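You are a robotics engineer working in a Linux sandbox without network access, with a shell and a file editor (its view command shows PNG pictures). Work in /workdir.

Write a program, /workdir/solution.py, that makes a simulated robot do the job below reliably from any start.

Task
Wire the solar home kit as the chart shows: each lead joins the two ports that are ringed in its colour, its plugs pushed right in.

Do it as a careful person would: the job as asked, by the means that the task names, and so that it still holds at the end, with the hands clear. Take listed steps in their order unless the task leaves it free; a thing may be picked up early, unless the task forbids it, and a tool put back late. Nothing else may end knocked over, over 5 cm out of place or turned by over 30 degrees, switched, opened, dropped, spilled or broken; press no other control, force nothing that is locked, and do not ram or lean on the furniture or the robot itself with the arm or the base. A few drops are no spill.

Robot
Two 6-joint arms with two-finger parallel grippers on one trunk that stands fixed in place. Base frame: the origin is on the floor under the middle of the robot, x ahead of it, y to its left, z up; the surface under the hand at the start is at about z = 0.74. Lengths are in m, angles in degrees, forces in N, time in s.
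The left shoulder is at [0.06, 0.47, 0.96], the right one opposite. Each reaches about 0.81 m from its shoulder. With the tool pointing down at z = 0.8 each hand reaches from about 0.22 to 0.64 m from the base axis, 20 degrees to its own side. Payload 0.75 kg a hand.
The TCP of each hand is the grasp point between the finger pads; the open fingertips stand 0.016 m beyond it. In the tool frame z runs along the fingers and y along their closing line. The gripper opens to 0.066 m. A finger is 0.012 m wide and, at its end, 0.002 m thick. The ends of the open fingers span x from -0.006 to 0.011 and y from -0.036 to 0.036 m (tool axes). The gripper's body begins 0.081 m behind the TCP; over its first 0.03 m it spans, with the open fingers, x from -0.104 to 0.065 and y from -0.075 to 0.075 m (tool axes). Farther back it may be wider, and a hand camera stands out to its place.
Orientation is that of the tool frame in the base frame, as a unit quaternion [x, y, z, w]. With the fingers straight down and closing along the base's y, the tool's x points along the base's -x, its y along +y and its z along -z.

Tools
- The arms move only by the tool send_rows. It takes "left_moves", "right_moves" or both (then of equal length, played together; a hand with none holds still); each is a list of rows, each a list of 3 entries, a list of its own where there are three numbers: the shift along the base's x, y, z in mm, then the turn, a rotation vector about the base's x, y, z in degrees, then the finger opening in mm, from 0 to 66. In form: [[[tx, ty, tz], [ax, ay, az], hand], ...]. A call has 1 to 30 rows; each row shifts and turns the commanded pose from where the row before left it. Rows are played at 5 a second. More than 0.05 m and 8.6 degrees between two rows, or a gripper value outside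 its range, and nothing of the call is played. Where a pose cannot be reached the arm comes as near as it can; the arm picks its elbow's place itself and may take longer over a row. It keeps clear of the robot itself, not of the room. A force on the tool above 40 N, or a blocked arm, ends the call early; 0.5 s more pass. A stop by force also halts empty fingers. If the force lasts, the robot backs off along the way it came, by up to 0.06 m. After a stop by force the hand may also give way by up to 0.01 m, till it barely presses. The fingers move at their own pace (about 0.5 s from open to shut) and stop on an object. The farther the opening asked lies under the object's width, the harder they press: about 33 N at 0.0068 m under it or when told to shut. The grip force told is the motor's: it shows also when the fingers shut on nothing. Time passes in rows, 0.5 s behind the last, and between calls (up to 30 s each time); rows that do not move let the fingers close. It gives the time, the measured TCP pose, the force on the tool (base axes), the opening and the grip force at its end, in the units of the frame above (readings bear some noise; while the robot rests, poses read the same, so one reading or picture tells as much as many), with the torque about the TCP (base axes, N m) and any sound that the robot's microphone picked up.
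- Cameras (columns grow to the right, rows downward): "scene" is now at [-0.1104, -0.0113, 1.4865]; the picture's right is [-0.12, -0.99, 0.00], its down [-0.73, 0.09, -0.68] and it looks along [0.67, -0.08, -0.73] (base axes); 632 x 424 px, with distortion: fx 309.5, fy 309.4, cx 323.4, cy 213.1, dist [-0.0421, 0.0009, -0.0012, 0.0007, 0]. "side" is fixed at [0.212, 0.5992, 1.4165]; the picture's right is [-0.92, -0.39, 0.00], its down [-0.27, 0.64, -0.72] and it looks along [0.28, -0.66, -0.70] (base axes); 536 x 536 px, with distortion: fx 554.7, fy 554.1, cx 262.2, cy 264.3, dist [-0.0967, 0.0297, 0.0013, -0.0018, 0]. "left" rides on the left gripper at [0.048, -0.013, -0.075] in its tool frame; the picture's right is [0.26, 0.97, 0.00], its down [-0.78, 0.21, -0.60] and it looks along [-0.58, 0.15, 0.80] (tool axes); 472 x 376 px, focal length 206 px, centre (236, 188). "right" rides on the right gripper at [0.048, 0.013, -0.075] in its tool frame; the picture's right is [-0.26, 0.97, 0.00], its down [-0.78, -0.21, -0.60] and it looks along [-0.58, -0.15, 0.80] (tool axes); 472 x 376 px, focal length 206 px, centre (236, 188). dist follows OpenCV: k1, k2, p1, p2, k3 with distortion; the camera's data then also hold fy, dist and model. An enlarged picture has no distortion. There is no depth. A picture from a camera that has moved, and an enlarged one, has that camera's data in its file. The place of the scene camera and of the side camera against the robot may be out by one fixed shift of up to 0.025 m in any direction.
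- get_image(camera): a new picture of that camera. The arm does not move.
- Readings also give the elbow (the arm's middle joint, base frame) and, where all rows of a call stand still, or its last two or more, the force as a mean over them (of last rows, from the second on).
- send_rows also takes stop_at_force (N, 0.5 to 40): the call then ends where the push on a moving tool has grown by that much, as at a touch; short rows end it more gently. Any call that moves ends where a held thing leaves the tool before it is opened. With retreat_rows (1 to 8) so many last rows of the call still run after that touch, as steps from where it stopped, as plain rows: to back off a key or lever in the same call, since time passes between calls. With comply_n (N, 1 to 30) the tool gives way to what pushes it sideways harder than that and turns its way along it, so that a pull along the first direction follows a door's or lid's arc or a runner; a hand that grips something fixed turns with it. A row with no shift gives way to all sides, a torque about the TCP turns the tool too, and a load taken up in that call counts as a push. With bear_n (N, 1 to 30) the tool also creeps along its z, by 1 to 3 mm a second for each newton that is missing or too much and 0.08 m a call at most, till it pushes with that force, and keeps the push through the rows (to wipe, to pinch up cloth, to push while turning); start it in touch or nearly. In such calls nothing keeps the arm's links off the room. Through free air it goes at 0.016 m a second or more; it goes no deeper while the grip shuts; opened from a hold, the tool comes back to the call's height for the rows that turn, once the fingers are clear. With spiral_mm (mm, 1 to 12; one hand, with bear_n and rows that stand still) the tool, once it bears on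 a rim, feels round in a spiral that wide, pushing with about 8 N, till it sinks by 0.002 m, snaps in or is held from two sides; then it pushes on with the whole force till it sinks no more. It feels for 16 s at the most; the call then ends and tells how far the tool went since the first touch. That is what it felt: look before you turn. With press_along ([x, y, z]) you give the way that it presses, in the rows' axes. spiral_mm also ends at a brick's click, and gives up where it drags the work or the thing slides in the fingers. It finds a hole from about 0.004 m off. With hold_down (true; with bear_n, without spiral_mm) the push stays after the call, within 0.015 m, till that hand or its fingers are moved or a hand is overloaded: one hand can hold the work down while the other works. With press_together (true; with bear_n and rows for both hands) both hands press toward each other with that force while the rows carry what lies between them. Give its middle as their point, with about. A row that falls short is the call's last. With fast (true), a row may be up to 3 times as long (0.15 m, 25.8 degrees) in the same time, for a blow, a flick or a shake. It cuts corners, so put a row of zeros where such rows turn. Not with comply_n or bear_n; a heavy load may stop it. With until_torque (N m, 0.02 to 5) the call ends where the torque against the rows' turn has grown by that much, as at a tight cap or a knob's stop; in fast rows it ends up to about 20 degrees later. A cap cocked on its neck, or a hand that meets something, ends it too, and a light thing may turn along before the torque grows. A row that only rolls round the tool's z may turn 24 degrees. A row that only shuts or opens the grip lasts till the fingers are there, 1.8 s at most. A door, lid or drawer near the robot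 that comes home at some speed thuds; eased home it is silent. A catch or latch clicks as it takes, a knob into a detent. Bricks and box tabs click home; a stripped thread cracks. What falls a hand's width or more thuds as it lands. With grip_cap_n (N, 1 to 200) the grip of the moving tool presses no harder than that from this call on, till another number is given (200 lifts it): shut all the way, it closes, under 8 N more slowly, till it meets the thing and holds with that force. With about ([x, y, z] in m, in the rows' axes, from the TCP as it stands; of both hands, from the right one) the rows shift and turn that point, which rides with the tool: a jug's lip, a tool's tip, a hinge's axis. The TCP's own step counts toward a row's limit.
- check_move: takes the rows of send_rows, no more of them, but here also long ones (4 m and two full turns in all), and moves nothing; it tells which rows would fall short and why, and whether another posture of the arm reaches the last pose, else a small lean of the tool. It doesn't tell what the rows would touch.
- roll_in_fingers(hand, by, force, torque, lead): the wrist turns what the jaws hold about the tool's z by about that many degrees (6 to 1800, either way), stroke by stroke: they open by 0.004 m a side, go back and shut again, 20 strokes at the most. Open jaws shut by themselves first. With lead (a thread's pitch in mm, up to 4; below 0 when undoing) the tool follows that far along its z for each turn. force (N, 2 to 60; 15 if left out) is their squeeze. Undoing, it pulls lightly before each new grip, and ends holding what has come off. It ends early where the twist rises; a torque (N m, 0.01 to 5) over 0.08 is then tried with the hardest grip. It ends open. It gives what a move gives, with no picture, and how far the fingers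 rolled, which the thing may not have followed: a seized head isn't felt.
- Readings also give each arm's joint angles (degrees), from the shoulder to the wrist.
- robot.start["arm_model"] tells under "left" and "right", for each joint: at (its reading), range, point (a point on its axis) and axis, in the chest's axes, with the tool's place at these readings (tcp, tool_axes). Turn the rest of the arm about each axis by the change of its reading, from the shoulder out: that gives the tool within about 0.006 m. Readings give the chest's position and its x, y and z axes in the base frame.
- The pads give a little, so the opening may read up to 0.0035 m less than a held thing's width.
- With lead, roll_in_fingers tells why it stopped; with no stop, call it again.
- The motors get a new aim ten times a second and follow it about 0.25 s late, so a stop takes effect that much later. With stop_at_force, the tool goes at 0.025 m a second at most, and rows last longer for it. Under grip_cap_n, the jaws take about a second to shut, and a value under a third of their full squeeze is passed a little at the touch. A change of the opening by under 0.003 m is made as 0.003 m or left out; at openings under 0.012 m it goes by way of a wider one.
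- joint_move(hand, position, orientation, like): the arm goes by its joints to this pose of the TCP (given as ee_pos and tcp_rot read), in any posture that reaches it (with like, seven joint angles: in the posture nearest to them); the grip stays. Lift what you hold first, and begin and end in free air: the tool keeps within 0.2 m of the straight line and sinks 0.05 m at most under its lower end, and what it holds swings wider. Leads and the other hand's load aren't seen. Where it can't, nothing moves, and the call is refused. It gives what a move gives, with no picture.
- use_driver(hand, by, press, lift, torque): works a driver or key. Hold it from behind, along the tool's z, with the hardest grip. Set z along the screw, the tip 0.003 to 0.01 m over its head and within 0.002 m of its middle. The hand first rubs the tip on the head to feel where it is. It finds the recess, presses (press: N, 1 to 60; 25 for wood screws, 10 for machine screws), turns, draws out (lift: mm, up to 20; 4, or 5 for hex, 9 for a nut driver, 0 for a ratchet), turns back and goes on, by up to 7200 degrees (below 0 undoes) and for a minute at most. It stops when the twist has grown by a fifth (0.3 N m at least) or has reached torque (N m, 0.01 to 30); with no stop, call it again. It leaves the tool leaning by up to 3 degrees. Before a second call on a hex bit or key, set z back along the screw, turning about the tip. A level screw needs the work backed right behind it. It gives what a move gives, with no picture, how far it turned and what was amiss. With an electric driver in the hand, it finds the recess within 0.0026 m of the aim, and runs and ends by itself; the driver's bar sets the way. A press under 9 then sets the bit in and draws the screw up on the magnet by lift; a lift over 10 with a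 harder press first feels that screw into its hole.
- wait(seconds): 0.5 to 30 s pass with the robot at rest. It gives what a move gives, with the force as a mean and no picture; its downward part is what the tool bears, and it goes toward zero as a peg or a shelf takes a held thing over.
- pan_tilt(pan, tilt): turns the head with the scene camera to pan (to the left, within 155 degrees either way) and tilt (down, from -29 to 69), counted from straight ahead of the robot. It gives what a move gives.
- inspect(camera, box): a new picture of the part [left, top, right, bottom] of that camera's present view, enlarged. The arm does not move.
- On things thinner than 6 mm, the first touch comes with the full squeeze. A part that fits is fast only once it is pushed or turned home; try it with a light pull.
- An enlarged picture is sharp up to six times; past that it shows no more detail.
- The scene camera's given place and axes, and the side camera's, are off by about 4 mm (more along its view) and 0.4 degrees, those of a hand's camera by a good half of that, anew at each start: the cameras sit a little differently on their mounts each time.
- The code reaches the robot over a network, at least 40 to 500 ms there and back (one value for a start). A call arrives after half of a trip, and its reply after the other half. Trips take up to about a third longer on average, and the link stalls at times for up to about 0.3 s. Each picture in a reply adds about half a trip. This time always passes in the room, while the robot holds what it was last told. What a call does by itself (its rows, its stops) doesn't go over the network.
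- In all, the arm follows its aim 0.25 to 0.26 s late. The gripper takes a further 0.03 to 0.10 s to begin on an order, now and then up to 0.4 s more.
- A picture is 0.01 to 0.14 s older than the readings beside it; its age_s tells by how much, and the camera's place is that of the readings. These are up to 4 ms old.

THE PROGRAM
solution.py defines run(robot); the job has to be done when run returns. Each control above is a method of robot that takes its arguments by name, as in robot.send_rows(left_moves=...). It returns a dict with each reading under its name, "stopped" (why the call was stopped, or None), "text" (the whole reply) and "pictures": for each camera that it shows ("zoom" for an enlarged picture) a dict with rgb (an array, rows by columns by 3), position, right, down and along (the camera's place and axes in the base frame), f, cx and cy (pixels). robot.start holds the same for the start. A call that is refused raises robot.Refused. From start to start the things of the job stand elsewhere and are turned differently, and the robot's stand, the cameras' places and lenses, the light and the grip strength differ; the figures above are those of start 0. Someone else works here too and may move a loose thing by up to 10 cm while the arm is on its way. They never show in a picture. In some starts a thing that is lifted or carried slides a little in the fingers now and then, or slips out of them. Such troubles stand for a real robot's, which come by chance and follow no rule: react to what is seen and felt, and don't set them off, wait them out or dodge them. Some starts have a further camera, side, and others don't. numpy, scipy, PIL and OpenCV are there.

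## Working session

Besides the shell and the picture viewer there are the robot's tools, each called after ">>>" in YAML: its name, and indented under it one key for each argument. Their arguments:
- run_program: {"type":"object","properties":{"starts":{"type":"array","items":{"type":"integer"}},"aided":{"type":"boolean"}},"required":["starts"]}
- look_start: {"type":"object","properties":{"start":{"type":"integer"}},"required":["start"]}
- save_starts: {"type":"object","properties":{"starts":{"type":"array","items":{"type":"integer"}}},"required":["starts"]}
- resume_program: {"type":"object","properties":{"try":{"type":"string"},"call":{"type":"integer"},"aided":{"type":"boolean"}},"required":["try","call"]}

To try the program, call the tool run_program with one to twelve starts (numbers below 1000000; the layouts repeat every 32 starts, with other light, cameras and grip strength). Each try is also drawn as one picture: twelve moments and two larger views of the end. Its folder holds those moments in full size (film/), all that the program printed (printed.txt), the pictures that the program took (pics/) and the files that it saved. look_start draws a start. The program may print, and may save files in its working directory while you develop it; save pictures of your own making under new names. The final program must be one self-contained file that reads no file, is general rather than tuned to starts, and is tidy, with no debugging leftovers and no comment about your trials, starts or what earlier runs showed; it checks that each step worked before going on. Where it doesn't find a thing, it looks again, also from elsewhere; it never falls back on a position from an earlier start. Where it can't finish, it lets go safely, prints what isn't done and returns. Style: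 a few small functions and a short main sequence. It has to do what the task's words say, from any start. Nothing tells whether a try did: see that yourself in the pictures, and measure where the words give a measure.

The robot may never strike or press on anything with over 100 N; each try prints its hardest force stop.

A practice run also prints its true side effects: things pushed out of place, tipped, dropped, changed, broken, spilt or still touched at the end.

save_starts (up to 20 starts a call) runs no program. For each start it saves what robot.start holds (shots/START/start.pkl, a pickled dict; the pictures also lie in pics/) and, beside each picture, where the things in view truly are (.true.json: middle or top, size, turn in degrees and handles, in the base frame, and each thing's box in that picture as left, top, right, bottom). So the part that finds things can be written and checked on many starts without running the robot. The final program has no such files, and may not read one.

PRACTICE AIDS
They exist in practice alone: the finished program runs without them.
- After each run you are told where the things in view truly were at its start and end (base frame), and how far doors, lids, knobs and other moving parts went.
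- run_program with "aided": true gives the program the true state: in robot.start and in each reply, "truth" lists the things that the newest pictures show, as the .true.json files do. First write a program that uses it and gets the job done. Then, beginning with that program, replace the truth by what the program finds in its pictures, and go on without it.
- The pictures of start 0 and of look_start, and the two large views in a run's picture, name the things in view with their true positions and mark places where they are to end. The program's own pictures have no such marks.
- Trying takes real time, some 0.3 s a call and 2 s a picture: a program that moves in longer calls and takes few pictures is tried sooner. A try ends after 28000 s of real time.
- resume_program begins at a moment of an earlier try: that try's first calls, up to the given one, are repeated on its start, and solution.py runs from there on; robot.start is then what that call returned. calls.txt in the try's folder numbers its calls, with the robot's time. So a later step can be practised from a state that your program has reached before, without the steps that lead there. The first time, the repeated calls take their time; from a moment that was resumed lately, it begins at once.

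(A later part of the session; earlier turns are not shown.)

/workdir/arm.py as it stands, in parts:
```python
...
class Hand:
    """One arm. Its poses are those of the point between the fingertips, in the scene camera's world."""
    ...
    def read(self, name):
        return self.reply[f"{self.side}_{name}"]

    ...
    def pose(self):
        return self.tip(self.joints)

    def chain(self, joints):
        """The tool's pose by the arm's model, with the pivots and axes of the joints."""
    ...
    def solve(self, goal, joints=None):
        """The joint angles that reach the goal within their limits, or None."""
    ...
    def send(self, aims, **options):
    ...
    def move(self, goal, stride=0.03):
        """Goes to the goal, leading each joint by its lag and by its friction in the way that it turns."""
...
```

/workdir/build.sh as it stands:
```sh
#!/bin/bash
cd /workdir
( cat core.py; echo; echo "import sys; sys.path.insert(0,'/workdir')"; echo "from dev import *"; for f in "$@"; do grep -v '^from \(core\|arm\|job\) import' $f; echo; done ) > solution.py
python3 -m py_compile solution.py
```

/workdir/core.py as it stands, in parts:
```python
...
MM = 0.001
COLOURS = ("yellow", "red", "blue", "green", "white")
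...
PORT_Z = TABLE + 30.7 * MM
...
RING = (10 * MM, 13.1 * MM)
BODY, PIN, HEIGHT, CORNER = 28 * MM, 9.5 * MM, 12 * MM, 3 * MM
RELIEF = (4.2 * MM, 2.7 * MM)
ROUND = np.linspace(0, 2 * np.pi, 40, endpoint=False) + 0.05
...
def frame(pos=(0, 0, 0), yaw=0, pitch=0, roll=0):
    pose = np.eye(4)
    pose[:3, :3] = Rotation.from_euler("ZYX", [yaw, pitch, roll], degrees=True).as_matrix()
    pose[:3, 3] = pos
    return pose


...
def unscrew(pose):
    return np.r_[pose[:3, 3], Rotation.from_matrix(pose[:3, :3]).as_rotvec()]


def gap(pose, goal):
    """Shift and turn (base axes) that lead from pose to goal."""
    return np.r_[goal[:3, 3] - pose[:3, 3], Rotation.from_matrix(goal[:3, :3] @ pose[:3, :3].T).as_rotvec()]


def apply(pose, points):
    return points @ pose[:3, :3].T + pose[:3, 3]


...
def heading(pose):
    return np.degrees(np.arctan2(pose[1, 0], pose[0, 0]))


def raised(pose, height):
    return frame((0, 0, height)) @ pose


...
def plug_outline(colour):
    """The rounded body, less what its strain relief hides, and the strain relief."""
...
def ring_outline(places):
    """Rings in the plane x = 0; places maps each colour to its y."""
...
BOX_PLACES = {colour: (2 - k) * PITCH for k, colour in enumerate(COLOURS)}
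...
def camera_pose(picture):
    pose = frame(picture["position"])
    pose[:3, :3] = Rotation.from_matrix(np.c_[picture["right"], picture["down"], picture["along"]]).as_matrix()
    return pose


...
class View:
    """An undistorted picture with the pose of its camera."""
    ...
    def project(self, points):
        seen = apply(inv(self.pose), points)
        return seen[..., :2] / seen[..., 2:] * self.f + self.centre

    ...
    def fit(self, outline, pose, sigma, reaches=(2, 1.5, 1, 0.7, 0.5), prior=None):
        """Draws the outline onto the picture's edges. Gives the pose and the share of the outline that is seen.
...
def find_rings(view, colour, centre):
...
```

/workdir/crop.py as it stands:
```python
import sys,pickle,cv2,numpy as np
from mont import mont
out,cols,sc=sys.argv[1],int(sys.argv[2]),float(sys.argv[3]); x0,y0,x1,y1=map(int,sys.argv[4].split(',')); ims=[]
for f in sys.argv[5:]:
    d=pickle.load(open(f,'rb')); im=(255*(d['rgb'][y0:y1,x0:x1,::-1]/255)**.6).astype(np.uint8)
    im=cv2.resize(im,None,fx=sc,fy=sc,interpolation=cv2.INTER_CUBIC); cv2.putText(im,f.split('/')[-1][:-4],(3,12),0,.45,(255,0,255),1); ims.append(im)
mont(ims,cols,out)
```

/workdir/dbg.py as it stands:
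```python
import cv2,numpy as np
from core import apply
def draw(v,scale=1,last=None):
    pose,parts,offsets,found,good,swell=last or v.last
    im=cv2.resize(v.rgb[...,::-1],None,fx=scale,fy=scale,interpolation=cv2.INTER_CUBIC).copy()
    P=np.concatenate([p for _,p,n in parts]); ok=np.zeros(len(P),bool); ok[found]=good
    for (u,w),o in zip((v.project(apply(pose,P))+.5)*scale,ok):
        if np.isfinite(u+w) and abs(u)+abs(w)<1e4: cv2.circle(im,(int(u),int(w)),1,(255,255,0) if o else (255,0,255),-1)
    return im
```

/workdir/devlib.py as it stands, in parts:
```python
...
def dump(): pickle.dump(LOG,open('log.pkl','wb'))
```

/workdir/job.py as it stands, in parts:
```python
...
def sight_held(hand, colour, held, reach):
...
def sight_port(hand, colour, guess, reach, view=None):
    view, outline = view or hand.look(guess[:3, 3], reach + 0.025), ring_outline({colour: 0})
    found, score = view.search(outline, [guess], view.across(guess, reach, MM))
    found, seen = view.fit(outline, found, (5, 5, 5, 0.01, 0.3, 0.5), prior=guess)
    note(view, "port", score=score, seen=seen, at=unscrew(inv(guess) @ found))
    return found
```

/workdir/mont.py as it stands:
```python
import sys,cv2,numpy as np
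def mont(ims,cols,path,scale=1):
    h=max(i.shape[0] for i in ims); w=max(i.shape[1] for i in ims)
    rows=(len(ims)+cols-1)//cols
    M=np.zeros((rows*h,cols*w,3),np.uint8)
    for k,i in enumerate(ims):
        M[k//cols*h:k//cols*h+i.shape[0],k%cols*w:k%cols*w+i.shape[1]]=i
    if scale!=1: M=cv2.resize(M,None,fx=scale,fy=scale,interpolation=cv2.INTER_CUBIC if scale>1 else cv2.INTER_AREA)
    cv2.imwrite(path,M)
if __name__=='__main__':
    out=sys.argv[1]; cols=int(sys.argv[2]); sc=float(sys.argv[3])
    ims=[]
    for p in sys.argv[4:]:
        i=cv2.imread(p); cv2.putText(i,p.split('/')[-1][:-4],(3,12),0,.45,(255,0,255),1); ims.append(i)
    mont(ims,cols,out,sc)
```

View /workdir/v/a.png

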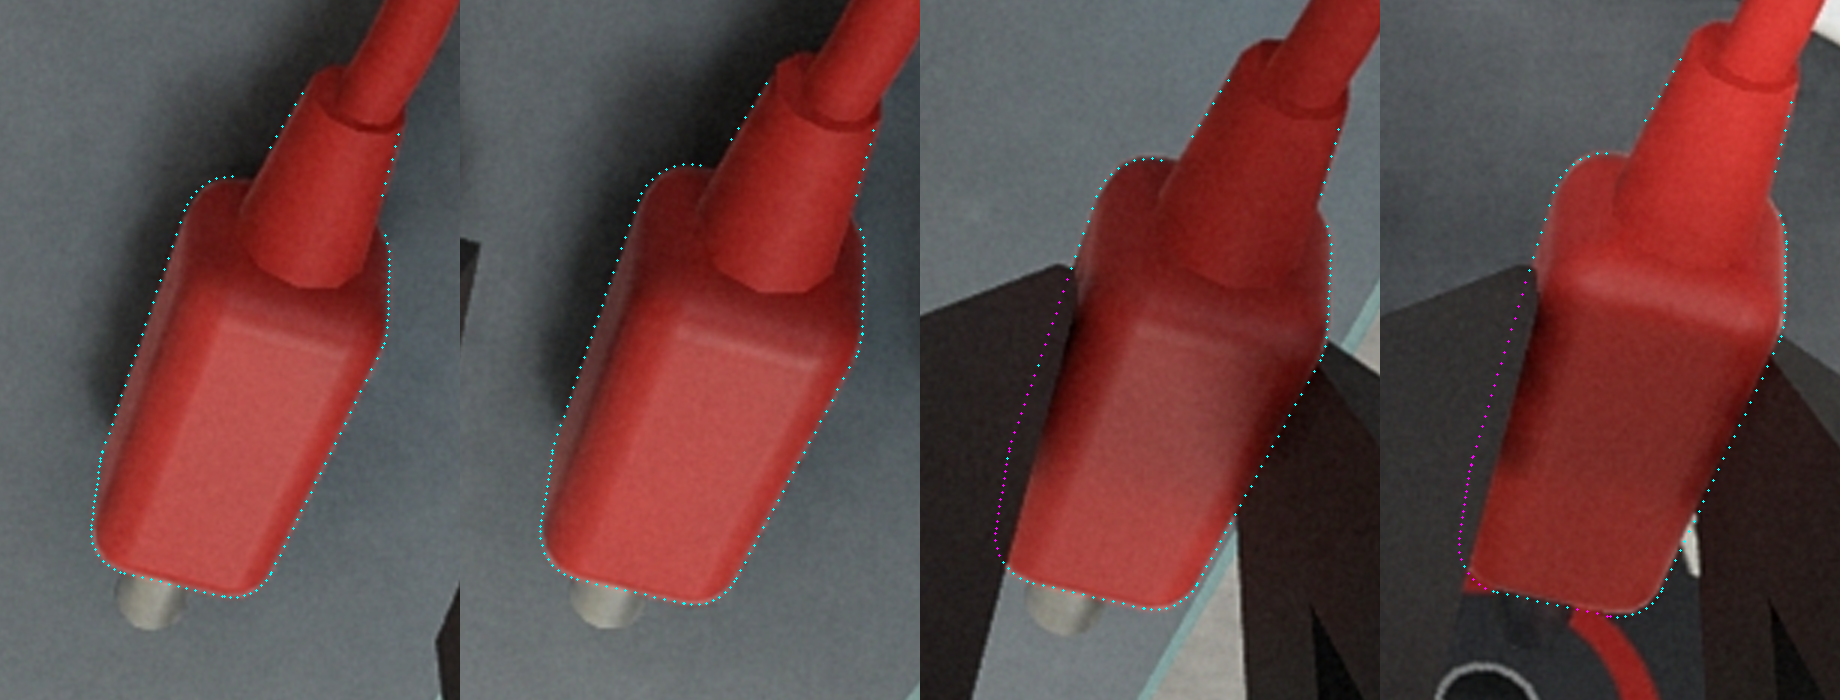

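```bash
cd /workdir && cat > t7.py <<'E'
from core import *
from dbg import draw
from mont import mont
import pickle
np.set_printoptions(precision=2,suppress=True,linewidth=190)
ims=[]
for n in ('009_plug','018_held','020_held','022_held','024_held','026_held','028_held','030_held'):
    d=pickle.load(open(f'runs/012_start0/n/{n}.pkl','rb')); v=View(d,d['pose']); p0=d['last']
    p,seen=v.fit(plug_outline('red'),p0,(10,10,2,.3,.3,10) if 'plug' in n else (3,.5,1,.5,5,1),(2,1.5,1,.7,.5,.5))
    im=cv2.resize((255*(v.rgb[...,::-1]/255)**.6).astype(np.uint8),None,fx=5,fy=5,interpolation=cv2.INTER_CUBIC)
    def circ(P,x,r,col):
        for u,w in (v.project(apply(P,np.c_[0*ROUND+x,np.cos(ROUND)*r,np.sin(ROUND)*r]*MM))+.5)*5: cv2.circle(im,(int(u),int(w)),1,col,-1)
    circ(p,14+9,2.75,(255,255,0)); circ(p,14+10,2.,(255,0,255))
    if 'held' in n:
        e=pickle.load(open('runs/012_start0/n/%03d_port.pkl'%(int(n[:3])+1),'rb')); r,s2=v.fit(ring_outline({'red':0}),e['last'],(5,5,5,.01,.3,.3))
        circ(r,0,3.7,(0,255,0)); print(n,seen,s2,unscrew(inv(r)@p@frame((.024,0,0)))*[1e3,1e3,1e3,57.3,57.3,57.3],r[:3,3]*1e3)
    u,w=(v.project(apply(p,np.array([.022,0,0])))*5).astype(int); ims.append(im[max(0,w-200):w+150,u-200:u+200])
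mont(ims,4,'v/a.png')
E
python3 t7.py
```

```text
018_held 0.7 0.4875 [-5.56 -1.02  0.69 -0.14  0.57 -0.02] [490.07 168.25 769.23]
020_held 0.7076923076923077 0.425 [-1.28  0.64 -0.34  0.18  0.97  0.27] [490.83 168.54 768.57]
022_held 0.6923076923076923 0.4625 [-0.72 -0.28  0.58  0.03 -0.58  0.39] [490.81 168.6  768.71]
024_held 0.7153846153846154 0.4375 [-0.87 -0.43  0.5   0.29 -3.13  0.84] [491.03 168.79 768.35]
026_held 0.7 0.45 [ 0.3  -0.52 -0.12  0.75 -7.76  0.84] [490.25 168.45 768.51]
028_held 0.7461538461538462 0.4 [ 2.06 -0.25  0.1   0.82 -8.42  0.98] [490.55 168.71 768.71]
030_held 0.8 0.4125 [  2.99  -0.07  -0.08   0.81 -11.37   1.28] [490.26 167.74 769.05]
```

View /workdir/v/a.png

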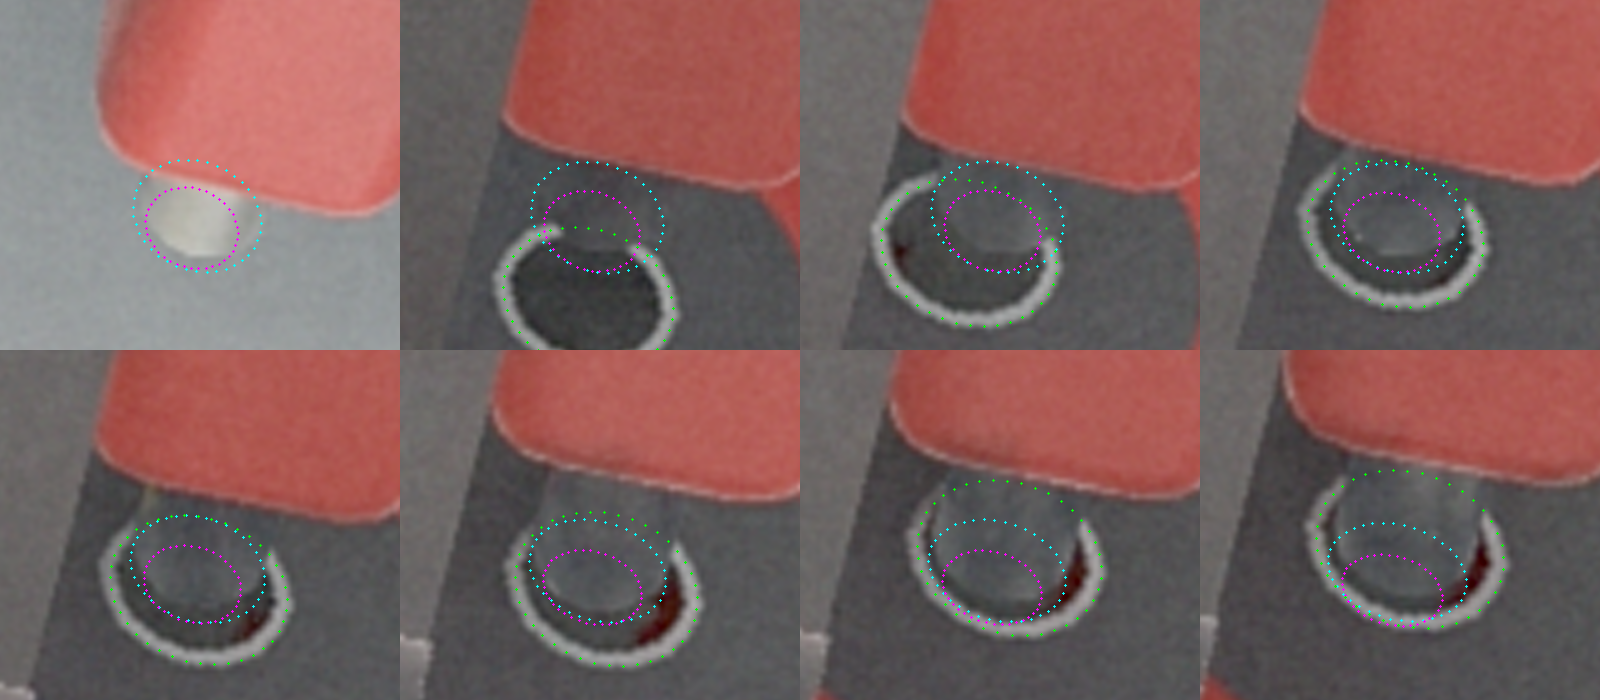

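```bash
cd /workdir && sed -i 's/BODY, PIN, HEIGHT, CORNER = 28 \* MM, 9.5 \* MM/BODY, PIN, HEIGHT, CORNER = 28 * MM, 10 * MM/' core.py && cat > expbase.py <<'E'
import types
def st(h,tag):
    log(tag,'t',h.reply['time_s'],'F',h.read('contact_force'),'M',h.read('moment'),'op',h.read('opening'),h.read('grasp_force'),'stop',h.reply['stopped'],[l for l in h.reply['text'].split('\n') if not l.startswith(('left','right','chest','head','time'))])
def revive(robot,run,start,side):
    h=Hand(types.SimpleNamespace(start=pickle.load(open(f'/workdir/shots/{start}/start.pkl','rb'))),side); h.robot=robot; h.reply=robot.start
    h.errors,h.mount,h.lag,h.drift,h.aim,held,port=pickle.load(open(f'/workdir/runs/{run}/state.pkl','rb')); h.opening=0
    return h,held,port
def both(h,c,held,port,tag=''):
    held,view=sight_held(h,c,held,.002); port=sight_port(h,c,port,.003,view)
    e=unscrew(inv(port)@h.pose@held@frame((BODY/2+PIN,0,0))); log('   vis',tag,fmt(e)); return held,port,e
E
cat > exp.py <<'E'
def run(robot):
    h,held,port=revive(robot,'012_start0',0,'left'); c='red'
    held,port,e=both(h,c,held,port); p0=h.pose; st(h,'start')
    for k in range(3):
        h.reply=robot.send_rows(left_moves=[[[0,0,0],[0,0,0],0]]*15,bear_n=(8,16,25)[k],press_along=list(port[:3,0])); st(h,'bear'); log(fmt(gap(p0,h.pose)))
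        held,port,e=both(h,c,held,port)
E
./build.sh arm.py job.py expbase.py exp.py
```

```text
(no output)
```

>>> resume_program:
  try: "012_start0"
  call: 44

```text
start 0: the program ran to its end; ended at 63 s after 7 calls; force stops 1, the hardest at 40 N; side effects: hk red lead a is still touched; picture: runs/013_start0/film.png
truly, at the start (base frame, m): yellow test lead middle [0.37, 0.114, 0.743]; yellow plug middle [0.358, 0.284, 0.746], turned 4.0 degrees; yellow plug middle [0.382, -0.056, 0.746], turned -176.0 degrees; red test lead middle [0.289, 0.067, 0.743]; red plug middle [0.287, 0.237, 0.746], turned 0.0 degrees; red plug middle [0.289, -0.104, 0.746], turned -180.0 degrees; blue test lead middle [0.396, 0.022, 0.743]; blue plug middle [0.404, 0.193, 0.746], turned -3.0 degrees; blue plug middle [0.387, -0.148, 0.746], turned 177.0 degrees; green test lead middle [0.347, -0.092, 0.743]; green plug middle [0.346, 0.079, 0.746], turned 0.0 degrees; green plug middle [0.347, -0.263, 0.746], turned -180.0 degrees; white test lead middle [0.451, 0.032, 0.743]; white plug middle [0.45, 0.202, 0.746], turned 0.0 degrees; white plug middle [0.451, -0.139, 0.746], turned -180.0 degrees; wiring chart middle [0.667, -0.051, 0.904], turned -94.0 degrees
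truly, at the end (base frame, m): yellow test lead middle [0.37, 0.114, 0.743]; yellow plug middle [0.358, 0.284, 0.746], turned 4.0 degrees; yellow plug middle [0.382, -0.056, 0.746], turned -176.0 degrees; red test lead middle [0.354, 0.074, 0.744]; red plug middle [0.476, 0.169, 0.759], turned -80.0 degrees; red plug middle [0.294, -0.078, 0.746], turned 170.0 degrees; blue test lead middle [0.396, 0.022, 0.743]; blue plug middle [0.403, 0.193, 0.746], turned -2.0 degrees; blue plug middle [0.387, -0.148, 0.746], turned 177.0 degrees; green test lead middle [0.347, -0.092, 0.743]; green plug middle [0.348, 0.079, 0.746], turned -2.0 degrees; green plug middle [0.347, -0.263, 0.746], turned -180.0 degrees; white test lead middle [0.451, 0.032, 0.742]; white plug middle [0.449, 0.201, 0.748], turned 5.0 degrees; white plug middle [0.451, -0.139, 0.746], turned -180.0 degrees; lantern cell middle [0.302, -0.58, 0.756], turned -90.0 degrees
truly, parts that move: white flat box right front ear turns from 90 (shut) to 0 (open) degrees: -0 at the start, -0 to -0 on the way, -0 at the end
```

```bash
cd /workdir && cut -c1-420 runs/013_start0/dev.txt | grep -v '^0'
```

```text
   vis  [-1.3  0.6 -0.2  0.2  0.9  0.2]
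start t 53.2 F [-5.5, 3.9, 0.7] M [-0.1, -0.14, -0.06] op 0.0117 33.0 stop None []
bear t 56.9 F [-14.1, 7.7, 6.6] M [-0.03, -0.14, 0.12] op 0.0119 33.2 stop None []
[ 0.4 -1.6 -1.2  0.3  0.9  0.4]
   vis  [-0.7 -0.7  0.2  0.7 -2.   1. ]
bear t 60.6 F [-24.0, 11.6, 5.3] M [-0.05, -0.13, 0.21] op 0.0119 33.4 stop None []
[ 4.6 -1.2 -9.5  1.2  2.5  0.7]
   vis  [ 3.4  0.1 -4.   1.9 -8.1  3. ]
bear t 63.0 F [-2.5, 0.9, 4.2] M [-0.07, -0.15, 0.02] op 0.0121 32.5 stop stopped in row 9 (left hand): the force on the tool passed its limit at 40 N (the readings are from after the stop); the commanded pose is now the measured one ['stops so far: 1, the hardest at 40 N', 'stopped in row 9 (left hand): the force on the tool passed its limit at 40 N (the readings are from after the stop); the commanded pose is now t
[  6.5  -1.3 -14.    2.    4.    1.1]
   vis  [  4.5   1.3  -6.9   2.8 -11.8   5.9]
```

```bash
cd /workdir && cat > exp.py <<'E'
def run(robot):
    h,held,port=revive(robot,'012_start0',0,'left'); c='red'; D=[]
    h.move(port@frame((-BODY/2-PIN-.003,0,.006))@inv(held)); h.move(port@frame((-BODY/2-PIN-.001,0,.006))@inv(held)); a0=h.aim.copy(); q0=h.joints; p0=h.pose
    _,piv,ax=h.chain(q0); J=np.c_[np.cross(ax,h.chain(q0)[0][:3,3]-piv),ax]
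    for F in (0,4,8,12,16,12,6,0,-3,0):
        K=np.array([60,60,60,20,20,10.])
        h.send([a0+np.degrees(J[:,:3]@port[:3,0]*F/K)]*4); st(h,F); log(fmt(gap(p0,h.pose)))
        D.append((h.aim-h.joints,J@np.r_[h.read('contact_force'),h.read('moment')]))
    rng=np.random.default_rng(0); h.move(port@frame((-BODY/2-PIN-.04,0,.03))@inv(held)); a0=h.aim.copy()
    for k in range(14):
        h.send([a0+rng.choice([-1,1],6)*[1,1.5,1,1,1,1]]*4); q=h.joints; T,piv,ax=h.chain(q); J=np.c_[np.cross(ax,T[:3,3]-piv),ax]
        D.append((h.aim-h.joints,J@np.r_[h.read('contact_force'),h.read('moment')]))
    pickle.dump(D,open('k.pkl','wb'))
E
./build.sh arm.py job.py expbase.py exp.py
```

```text
(no output)
```

>>> resume_program:
  try: "012_start0"
  call: 44

```text
start 0: the program ran to its end; ended at 90 s after 27 calls; force stops 0; side effects: hk red lead a is still touched; picture: runs/014_start0/film.png
truly, at the start (base frame, m): yellow test lead middle [0.37, 0.114, 0.743]; yellow plug middle [0.358, 0.284, 0.746], turned 4.0 degrees; yellow plug middle [0.382, -0.056, 0.746], turned -176.0 degrees; red test lead middle [0.289, 0.067, 0.743]; red plug middle [0.287, 0.237, 0.746], turned 0.0 degrees; red plug middle [0.289, -0.104, 0.746], turned -180.0 degrees; blue test lead middle [0.396, 0.022, 0.743]; blue plug middle [0.404, 0.193, 0.746], turned -3.0 degrees; blue plug middle [0.387, -0.148, 0.746], turned 177.0 degrees; green test lead middle [0.347, -0.092, 0.743]; green plug middle [0.346, 0.079, 0.746], turned 0.0 degrees; green plug middle [0.347, -0.263, 0.746], turned -180.0 degrees; white test lead middle [0.451, 0.032, 0.743]; white plug middle [0.45, 0.202, 0.746], turned 0.0 degrees; white plug middle [0.451, -0.139, 0.746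], turned -180.0 degrees; wiring chart middle [0.667, -0.051, 0.904], turned -94.0 degrees
truly, at the end (base frame, m): yellow test lead middle [0.37, 0.114, 0.743]; yellow plug middle [0.358, 0.284, 0.746], turned 4.0 degrees; yellow plug middle [0.382, -0.056, 0.746], turned -176.0 degrees; red test lead middle [0.328, 0.068, 0.792]; red plug middle [0.414, 0.154, 0.811], turned -84.0 degrees; red plug middle [0.297, -0.079, 0.746], turned 166.0 degrees; blue test lead middle [0.396, 0.022, 0.743]; blue plug middle [0.404, 0.193, 0.746], turned -3.0 degrees; blue plug middle [0.387, -0.148, 0.746], turned 177.0 degrees; green test lead middle [0.347, -0.092, 0.743]; green plug middle [0.348, 0.079, 0.746], turned -2.0 degrees; green plug middle [0.347, -0.263, 0.746], turned -180.0 degrees; white test lead middle [0.451, 0.032, 0.743]; white plug middle [0.45, 0.202, 0.746], turned 0.0 degrees; white plug middle [0.451, -0.139, 0.746], turned -180.0 degrees; lantern cell middle [0.302, -0.58, 0.756], turned -90.0 degrees
```

```bash
cd /workdir && cut -c1-120 runs/014_start0/dev.txt | paste - - ; python3 - <<'E'
import pickle,numpy as np
np.set_printoptions(precision=2,suppress=True,linewidth=190)
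D=pickle.load(open('runs/014_start0/k.pkl','rb')); d=np.array([x[0] for x in D]); t=np.array([x[1] for x in D])
print(np.c_[d,t])
for sl in (slice(0,10),slice(10,None)):
  print([(round(-np.polyfit(np.radians(d[sl,j]),t[sl,j],1)[0],1),round(np.corrcoef(d[sl,j],t[sl,j])[0,1],2)) for j in range(6)])
E
```

```text
0 t 56.5 F [-4.7, 3.6, 0.5] M [-0.2, -0.06, 0.0] op 0.0117 33.1 stop None []	[ 0.3 -0.1  0.4  0.  -0.   0. ]
4 t 57.9 F [-17.1, 6.3, 0.8] M [-0.12, 0.12, 0.07] op 0.0117 33.0 stop None []	[ 2.  -4.5  2.7 -0.5 -0.7  0. ]
8 t 59.2 F [-28.8, 10.2, 0.0] M [-0.13, 0.36, 0.28] op 0.0119 33.4 stop None []	[ 2.4 -5.5  2.5 -0.6 -0.8  0.3]
12 t 60.6 F [-19.1, 1.1, -2.2] M [-0.19, 0.24, 0.07] op 0.0119 32.7 stop None []	[ 21.9 -13.5  14.9  -2.   -4.5  -1.3]
16 t 62.0 F [-31.8, 6.4, 2.3] M [0.08, 0.7, 0.37] op 0.0119 33.2 stop None []	[ 22.5 -14.4  15.1  -2.2  -4.6  -1.1]
12 t 63.4 F [-22.7, 5.5, -0.2] M [-0.07, 0.13, 0.1] op 0.0119 33.2 stop None []	[ 22.3 -13.8  14.8  -2.2  -4.4  -1.3]
6 t 64.8 F [-0.2, -4.1, 0.4] M [-0.13, -0.08, -0.08] op 0.0117 32.9 stop None []	[ 21.5 -10.7  13.8  -1.9  -4.   -0.7]
0 t 66.2 F [-0.4, 0.4, 1.5] M [-0.07, -0.17, -0.07] op 0.0117 33.0 stop None []	[ 6.5  0.1  3.  -0.2 -0.9  0.2]
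-3 t 67.5 F [0.5, -0.9, 1.1] M [-0.08, -0.15, -0.06] op 0.0117 33.2 stop None []	[-7.1 -1.9 -3.2  0.6  0.8 -0.2]
0 t 68.9 F [-0.8, 0.6, 0.5] M [0.06, 0.16, 0.07] op 0.0117 32.7 stop None []	[ 0.9  3.8 -2.1  0.4  0.1  0.3]
[[-0.13  1.06 -1.79 -0.23  1.    0.24 -0.09  0.58  1.91  0.21  0.95  0.05]
 [-1.75  0.62 -2.38 -1.17  0.02 -0.36  2.38  2.54  6.27  1.24  3.17  0.1 ]
 [-3.17  0.08 -3.26 -2.22 -1.16 -0.86  4.02  5.07 11.    2.29  5.5   0.31]
 [-4.09 -0.36 -2.34 -1.47 -0.54 -0.56  5.09  3.8   6.5   2.09  2.8   0.11]
 [-5.41 -0.81 -3.32 -2.72 -1.52 -0.76  6.36  4.3  10.74  2.98  5.67  0.35]
 [-3.99 -0.36 -2.34 -1.77 -0.34 -0.26  4.32  3.73  8.03  1.87  3.87  0.12]
 [-1.81  0.3  -0.97 -0.1   1.08 -0.46  1.81 -0.76 -1.16  0.38 -0.75 -0.05]
 [ 0.17  0.96 -1.19  0.47  1.2  -0.16  0.02 -0.83 -0.38 -0.12 -0.11 -0.05]
 [ 0.16  1.19 -1.36  0.51  1.36  0.04  0.28 -0.88 -0.83 -0.05 -0.4  -0.04]
 [ 0.17  0.86 -1.99  0.07  1.    0.04 -0.08  0.08  0.4   0.1   0.34  0.05]
 [ 0.15  1.08 -0.69 -0.13  0.46 -0.05 -0.3  -0.87 -0.57 -0.05  0.06  0.06]
 [-0.25 -0.52 -1.59  0.57  0.96 -0.15  0.22  1.97  0.92  0.12 -0.18 -0.02]
 [-0.15  1.28 -1.09  0.27  0.76 -0.25 -0.02 -1.13 -0.89 -0.12 -0.2  -0.02]
 [-0.15  0.98 -1.19  0.27  0.46 -0.15 -0.54  0.83  2.22 -0.03  1.1  -0.02]
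 [ 0.05  0.88 -0.69  0.17  0.46  0.15 -0.08 -0.79 -0.63 -0.01 -0.1   0.05]
 [-0.15 -0.62 -1.19  0.47  0.36 -0.15 -0.07  1.66  0.98  0.01  0.18 -0.02]
 [-0.05 -0.62 -1.09 -0.13  0.36 -0.15 -0.23  1.66  0.29  0.01 -0.23  0.02]
 [-0.05 -0.52 -1.09  0.07  0.76  0.05  0.5   1.44  0.46  0.12 -0.33 -0.07]
 [-0.05  1.18 -0.79  0.07  0.66 -0.05  0.21 -1.25 -1.01  0.02 -0.16  0.04]
 [-0.05  1.08 -1.59  0.47  0.86 -0.15 -0.22  0.44  1.96 -0.05  1.03 -0.08]
 [-0.05  0.98 -0.89 -0.33  0.76  0.25 -0.16 -1.02 -1.09 -0.02 -0.34  0.07]
 [-0.05  0.88 -0.89  0.67  0.66 -0.55  0.08 -0.5  -0.46 -0.08 -0.05 -0.05]
 [-0.15 -0.72 -0.99  0.37  0.76 -0.05  0.34  1.   -0.78 -0.06 -0.83 -0.09]
 [-0.05 -0.52 -0.99  0.27  0.76 -0.45  0.18  0.94 -0.67 -0.02 -0.75 -0.02]]
[(np.float64(65.7), np.float64(-0.99)), (np.float64(156.1), np.float64(-0.8)), (np.float64(326.6), np.float64(-0.95)), (np.float64(55.3), np.float64(-0.99)), (np.float64(127.4), np.float64(-0.97)), (np.float64(15.7), np.float64(-0.72))]
[(np.float64(38.9), np.float64(-0.24)), (np.float64(69.6), np.float64(-0.86)), (np.float64(171.1), np.float64(-0.76)), (np.float64(1.0), np.float64(-0.08)), (np.float64(36.1), np.float64(-0.22)), (np.float64(-6.3), np.float64(0.44))]
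```

```bash
cd /workdir && cat > exp.py <<'E'
STIFF=np.array([70,260,350,58,122,16.])
def run(robot):
    h,held,port=revive(robot,'012_start0',0,'left'); c='red'
    held,port,e=both(h,c,held,port); st(h,'start'); nose=held@frame((BODY/2+PIN,0,0))
    line=lambda d: port@frame((d,0,0))@inv(nose)
    base=h.aim-h.joints
    for F in (0,3,6,9,12,15,18,21,24,27,30):
        d=(inv(port)@h.pose@nose)[0,3]; q=h.joints
        base+=.6*(h.solve(line(d))-q)*(F>0)
        T,piv,ax=h.chain(q); J=np.cross(ax,(h.pose@nose)[:3,3]-piv)
        h.send([h.solve(line(d+.0005))+base+np.degrees(J@port[:3,0]*F/STIFF)]*2); st(h,F); log('   kin ',fmt(unscrew(inv(port)@h.pose@nose)))
        held,_,e=both(h,c,held,port)
        if h.reply['stopped']: break
E
./build.sh arm.py job.py expbase.py exp.py
```

```text
(no output)
```

>>> resume_program:
  try: "012_start0"
  call: 44

```text
start 0: the program ran to its end; ended at 65 s after 21 calls; force stops 0; side effects: hk red lead a is still touched; picture: runs/015_start0/film.png
truly, at the start (base frame, m): yellow test lead middle [0.37, 0.114, 0.743]; yellow plug middle [0.358, 0.284, 0.746], turned 4.0 degrees; yellow plug middle [0.382, -0.056, 0.746], turned -176.0 degrees; red test lead middle [0.289, 0.067, 0.743]; red plug middle [0.287, 0.237, 0.746], turned 0.0 degrees; red plug middle [0.289, -0.104, 0.746], turned -180.0 degrees; blue test lead middle [0.396, 0.022, 0.743]; blue plug middle [0.404, 0.193, 0.746], turned -3.0 degrees; blue plug middle [0.387, -0.148, 0.746], turned 177.0 degrees; green test lead middle [0.347, -0.092, 0.743]; green plug middle [0.346, 0.079, 0.746], turned 0.0 degrees; green plug middle [0.347, -0.263, 0.746], turned -180.0 degrees; white test lead middle [0.451, 0.032,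 0.743]; white plug middle [0.45, 0.202, 0.746], turned 0.0 degrees; white plug middle [0.451, -0.139, 0.746], turned -180.0 degrees; wiring chart middle [0.667, -0.051, 0.904], turned -94.0 degrees
truly, at the end (base frame, m): yellow test lead middle [0.37, 0.114, 0.743]; yellow plug middle [0.358, 0.284, 0.746], turned 4.0 degrees; yellow plug middle [0.382, -0.056, 0.746], turned -176.0 degrees; red test lead middle [0.356, 0.078, 0.75]; red plug middle [0.481, 0.171, 0.772], turned -82.0 degrees; red plug middle [0.295, -0.074, 0.746], turned 170.0 degrees; blue test lead middle [0.396, 0.022, 0.743]; blue plug middle [0.404, 0.193, 0.746], turned -3.0 degrees; blue plug middle [0.387, -0.148, 0.746], turned 177.0 degrees; green test lead middle [0.347, -0.092, 0.743]; green plug middle [0.348, 0.079, 0.746], turned -2.0 degrees; green plug middle [0.347, -0.263, 0.746], turned -180.0 degrees; white test lead middle [0.451, 0.032, 0.743]; white plug middle [0.45, 0.202, 0.746], turned 0.0 degrees; white plug middle [0.451, -0.139, 0.746], turned -180.0 degrees; lantern cell middle [0.302, -0.58, 0.756], turned -90.0 degrees
```

```bash
cd /workdir && cut -c1-160 runs/015_start0/dev.txt | grep -v '^0[0-9][0-9]_' | sed 's/op 0.*stop None//' | tail -n +3 | paste - - -; python3 crop.py v/a.png 6 2 160,140,310,290 runs/015_start0/n/*_held.pkl
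```

```text
0 t 54.3 F [-4.4, 3.1, 4.8] M [-0.05, -0.12, 0.13]  []	   kin  [-0.6 -0.7  0.4 -0.1  0.4  0.6]	   vis  [-0.8 -0.7  0.7 -0.  -1.   0.4]
3 t 55.4 F [-5.0, 0.4, 4.9] M [0.05, 0.06, 0.13]  []	   kin  [-0.9 -0.2 -0.   0.1  0.4  0.3]	   vis  [-0.3 -0.4  0.4  0.2 -1.2  0.2]
6 t 56.5 F [-4.9, -3.2, 4.3] M [0.07, 0.15, 0.09]  []	   kin  [ 2.  -0.6  0.2 -0.1 -0.5  0.1]	   vis  [ 1.9 -0.4  0.8  0.  -2.4 -0. ]
9 t 57.6 F [-11.4, -0.2, 0.7] M [0.06, 0.11, -0.09]  []	   kin  [ 2.6 -0.5  0.1 -0.1 -0.2 -0.8]	   vis  [ 2.9 -0.3  0.9  0.1 -2.5 -1. ]
12 t 58.8 F [-10.6, -2.9, -0.2] M [0.07, 0.32, 0.06]  []	   kin  [ 4.2 -0.4  0.4 -0.2 -0.1  0. ]	   vis  [ 4.5 -0.2  0.6 -0.  -2.4 -0.1]
15 t 59.9 F [-18.8, 1.9, 0.4] M [-0.19, 0.02, -0.09]  []	   kin  [ 4.1 -0.2 -0.1  0.1 -0.  -0.4]	   vis  [ 4.8 -0.1  0.4  0.3 -2.2 -0.5]
18 t 61.0 F [-20.8, -0.9, 0.7] M [0.02, 0.25, -0.1]  []	   kin  [ 4.9 -0.1  0.3 -0.  -0.  -0.3]	   vis  [ 5.3 -0.   0.3  0.1 -2.2 -0.3]
21 t 62.1 F [-22.0, -1.5, -0.6] M [-0.12, 0.24, -0.14]  ['heard: snap']	   kin  [ 9.6 -0.1  1.6 -0.6 -0.3  0.6]	   vis  [ 8.  -0.1  1.7 -0.4 -0.6  0.1]
24 t 63.2 F [-32.3, 1.0, 5.2] M [-0.25, 0.03, -0.12]  []	   kin  [10.7 -0.2  1.6  0.  -0.   0.6]	   vis  [ 8.5 -0.2  1.2  0.1  1.3  0.3]
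27 t 64.4 F [-2.8, 1.4, 3.9] M [0.0, -0.15, 0.0] op 0.0117 32.9 stop stopped in row 2 (left hand): the arm was blocked; the commanded pose is now the measured o	   kin  [10.2 -0.1  1.9 -0.   0.1  0.6]	   vis  [ 8.6 -0.3  1.1  0.1  1.3  0.3]
```

View /workdir/v/a.png

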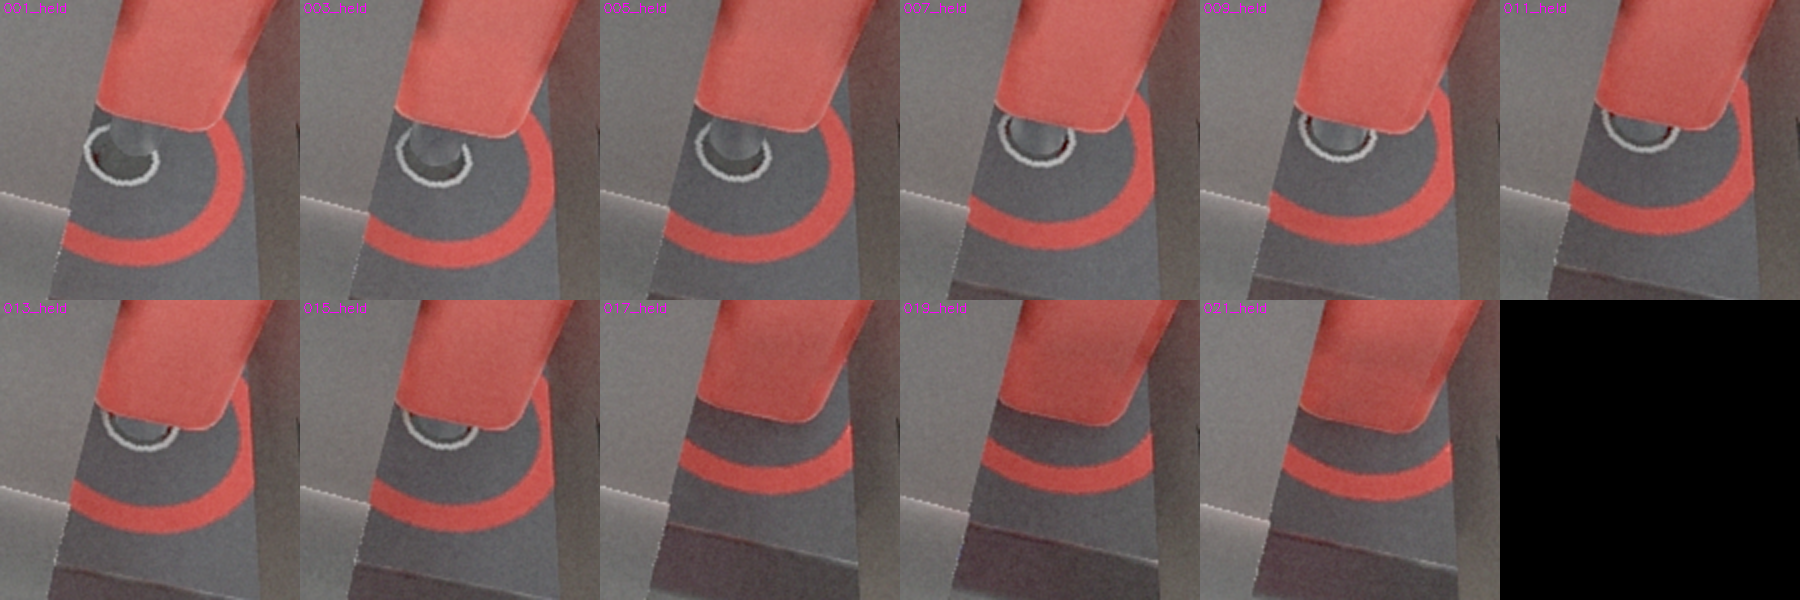

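```bash
cd /workdir
python3 - <<'E'
import pickle,cv2
from mont import mont
L=pickle.load(open('runs/009_start0/log.pkl','rb'))
ims=[e['pic']['rgb'][...,::-1] for e in L if e['tag']=='finger']
ims=[cv2.resize((255*(i/255)**.6).astype('uint8'),None,fx=1.4,fy=1.4) for i in ims]+[(255*(cv2.imread('shots/0/pics/000_side.png')/255)**.6).astype('uint8')]
mont(ims,3,'v/a.png')
E
ls runs/012_start0/film | head -30
```

```text
00_0s.png
01_8s.png
02_10s.png
03_15s.png
04_21s.png
05_27s.png
06_34s.png
07_39s.png
08_44s.png
09_50s.png
10_55s.png
11_60s.png
```

View /workdir/v/a.png

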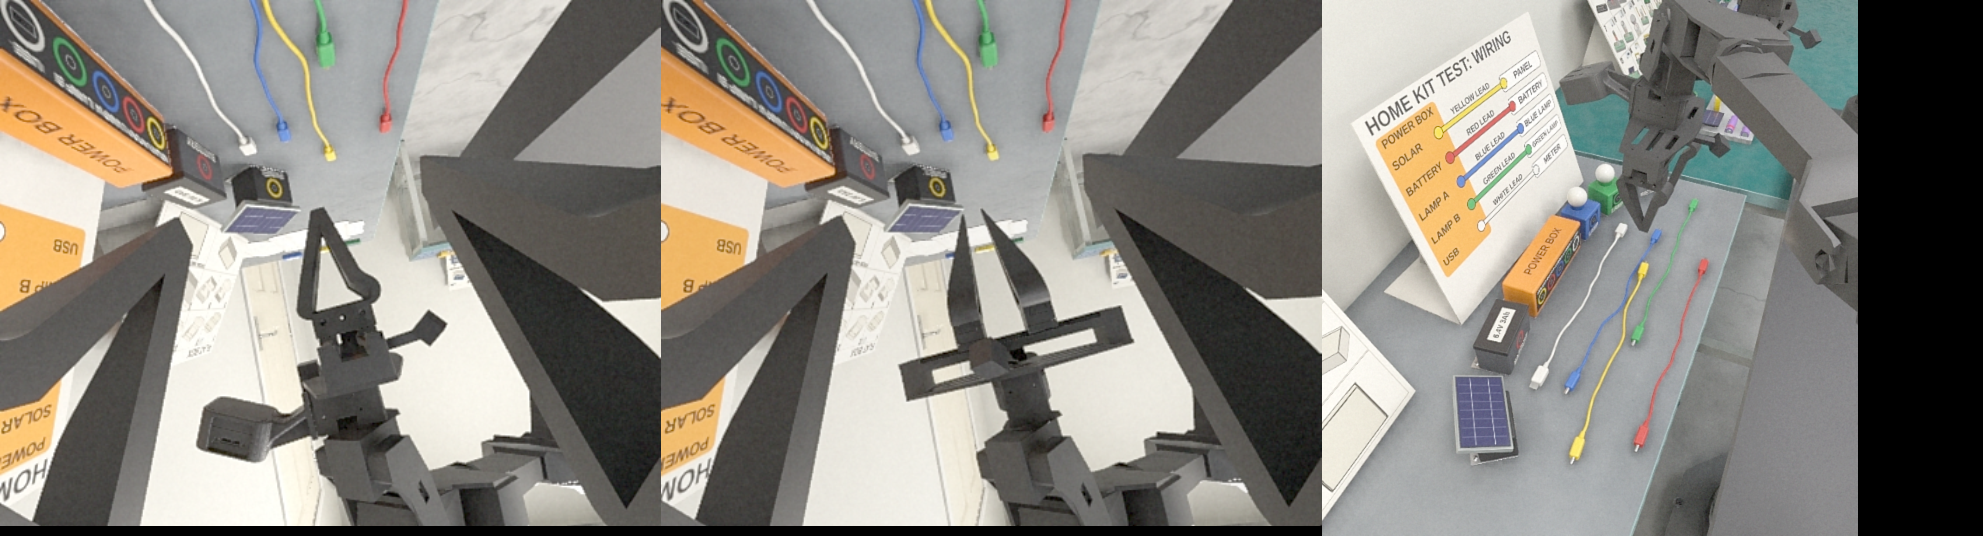

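View /workdir/runs/015_start0/film.png

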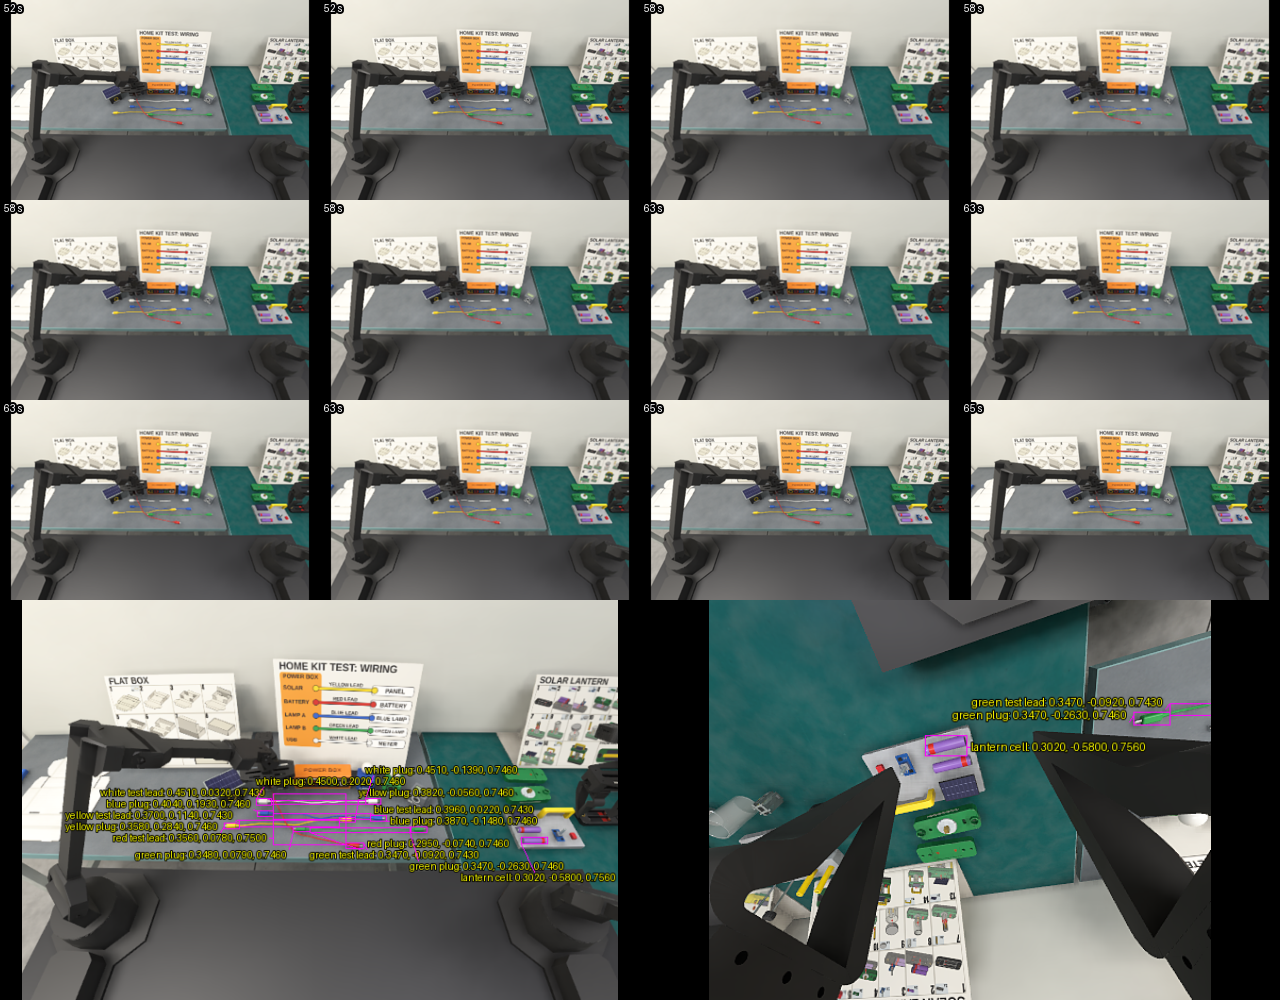

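```bash
cd /workdir && cat > t8.py <<'E'
from core import *
import pickle,itertools
from mont import mont
D=pickle.load(open('mosaics.pkl','rb')); ims=[]
B={'box':[(0,66,88,61)],'yellow':[(0,45,38,55),(-5,75,58,90)],'red':[(0,55,46,66)],'blue':[(0,52,26,58),(8,44,18,98)],'green':[(0,52,26,58),(8,44,18,98)],'white':[(0,50,28,58)]}
for s in (13,14):
    d=D[s]; v=View(d['pic'],camera_pose(d['pic']))
    R={c:find_rings(v,c,(.45,0)) for c in COLOURS}
    b=min(R['blue'],key=lambda p:min(norm(gap(p,r)[:3]) for r in R['red']))
    box,seen=v.fit(ring_outline(BOX_PLACES),b,(30,30,30,.4,.4,10),(3,3,2,1.5,1,.7,.5))
    v.pose=raised(v.pose,PORT_Z-box[2,3]); box=raised(box,PORT_Z-box[2,3])
    P={c:max(find_rings(v,c,(.45,0)),key=lambda p:norm(gap(p,box@frame((0,BOX_PLACES[c],0)))[:3])) for c in COLOURS}; P['box']=box
    print({c:np.round(np.r_[(inv(box)@p)[:2,3]*1e3,heading(p)],1).tolist() for c,p in P.items()})
    im=cv2.resize(v.rgb[...,::-1],None,fx=1.4,fy=1.4,interpolation=cv2.INTER_CUBIC)
    for c in B:
        for x0,x1,w,t in B[c]:
            C=np.array(list(itertools.product((x0,x1),(-w,w),(-30.7,t-30.7)))); px=(v.project(apply(P[c],C*MM))*1.4).astype(int)
            for i,j in itertools.combinations(range(8),2):
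                if (C[i]!=C[j]).sum()==1: cv2.line(im,tuple(px[i]),tuple(px[j]),(255,0,255),1)
    u,w=(v.project(box[:3,3])*1.4).astype(int); ims.append(im[max(0,w-220):w+230,max(0,u-950):u+900])
mont(ims,1,'v/a.png')
E
python3 t8.py
```

```text
{'yellow': [-59.3, 275.3, 35.3], 'red': [-6.8, 155.2, 8.4], 'blue': [-5.2, -135.0, -5.5], 'green': [-23.2, -212.9, -19.7], 'white': [-65.0, -282.8, -37.5], 'box': [0.0, -0.0, 0.3]}
{'yellow': [-60.6, 274.7, 35.0], 'red': [-7.2, 155.0, 8.2], 'blue': [-4.9, -135.1, -5.9], 'green': [-22.8, -213.1, -20.0], 'white': [-64.9, -283.1, -38.0], 'box': [-0.0, 0.0, 0.1]}
```

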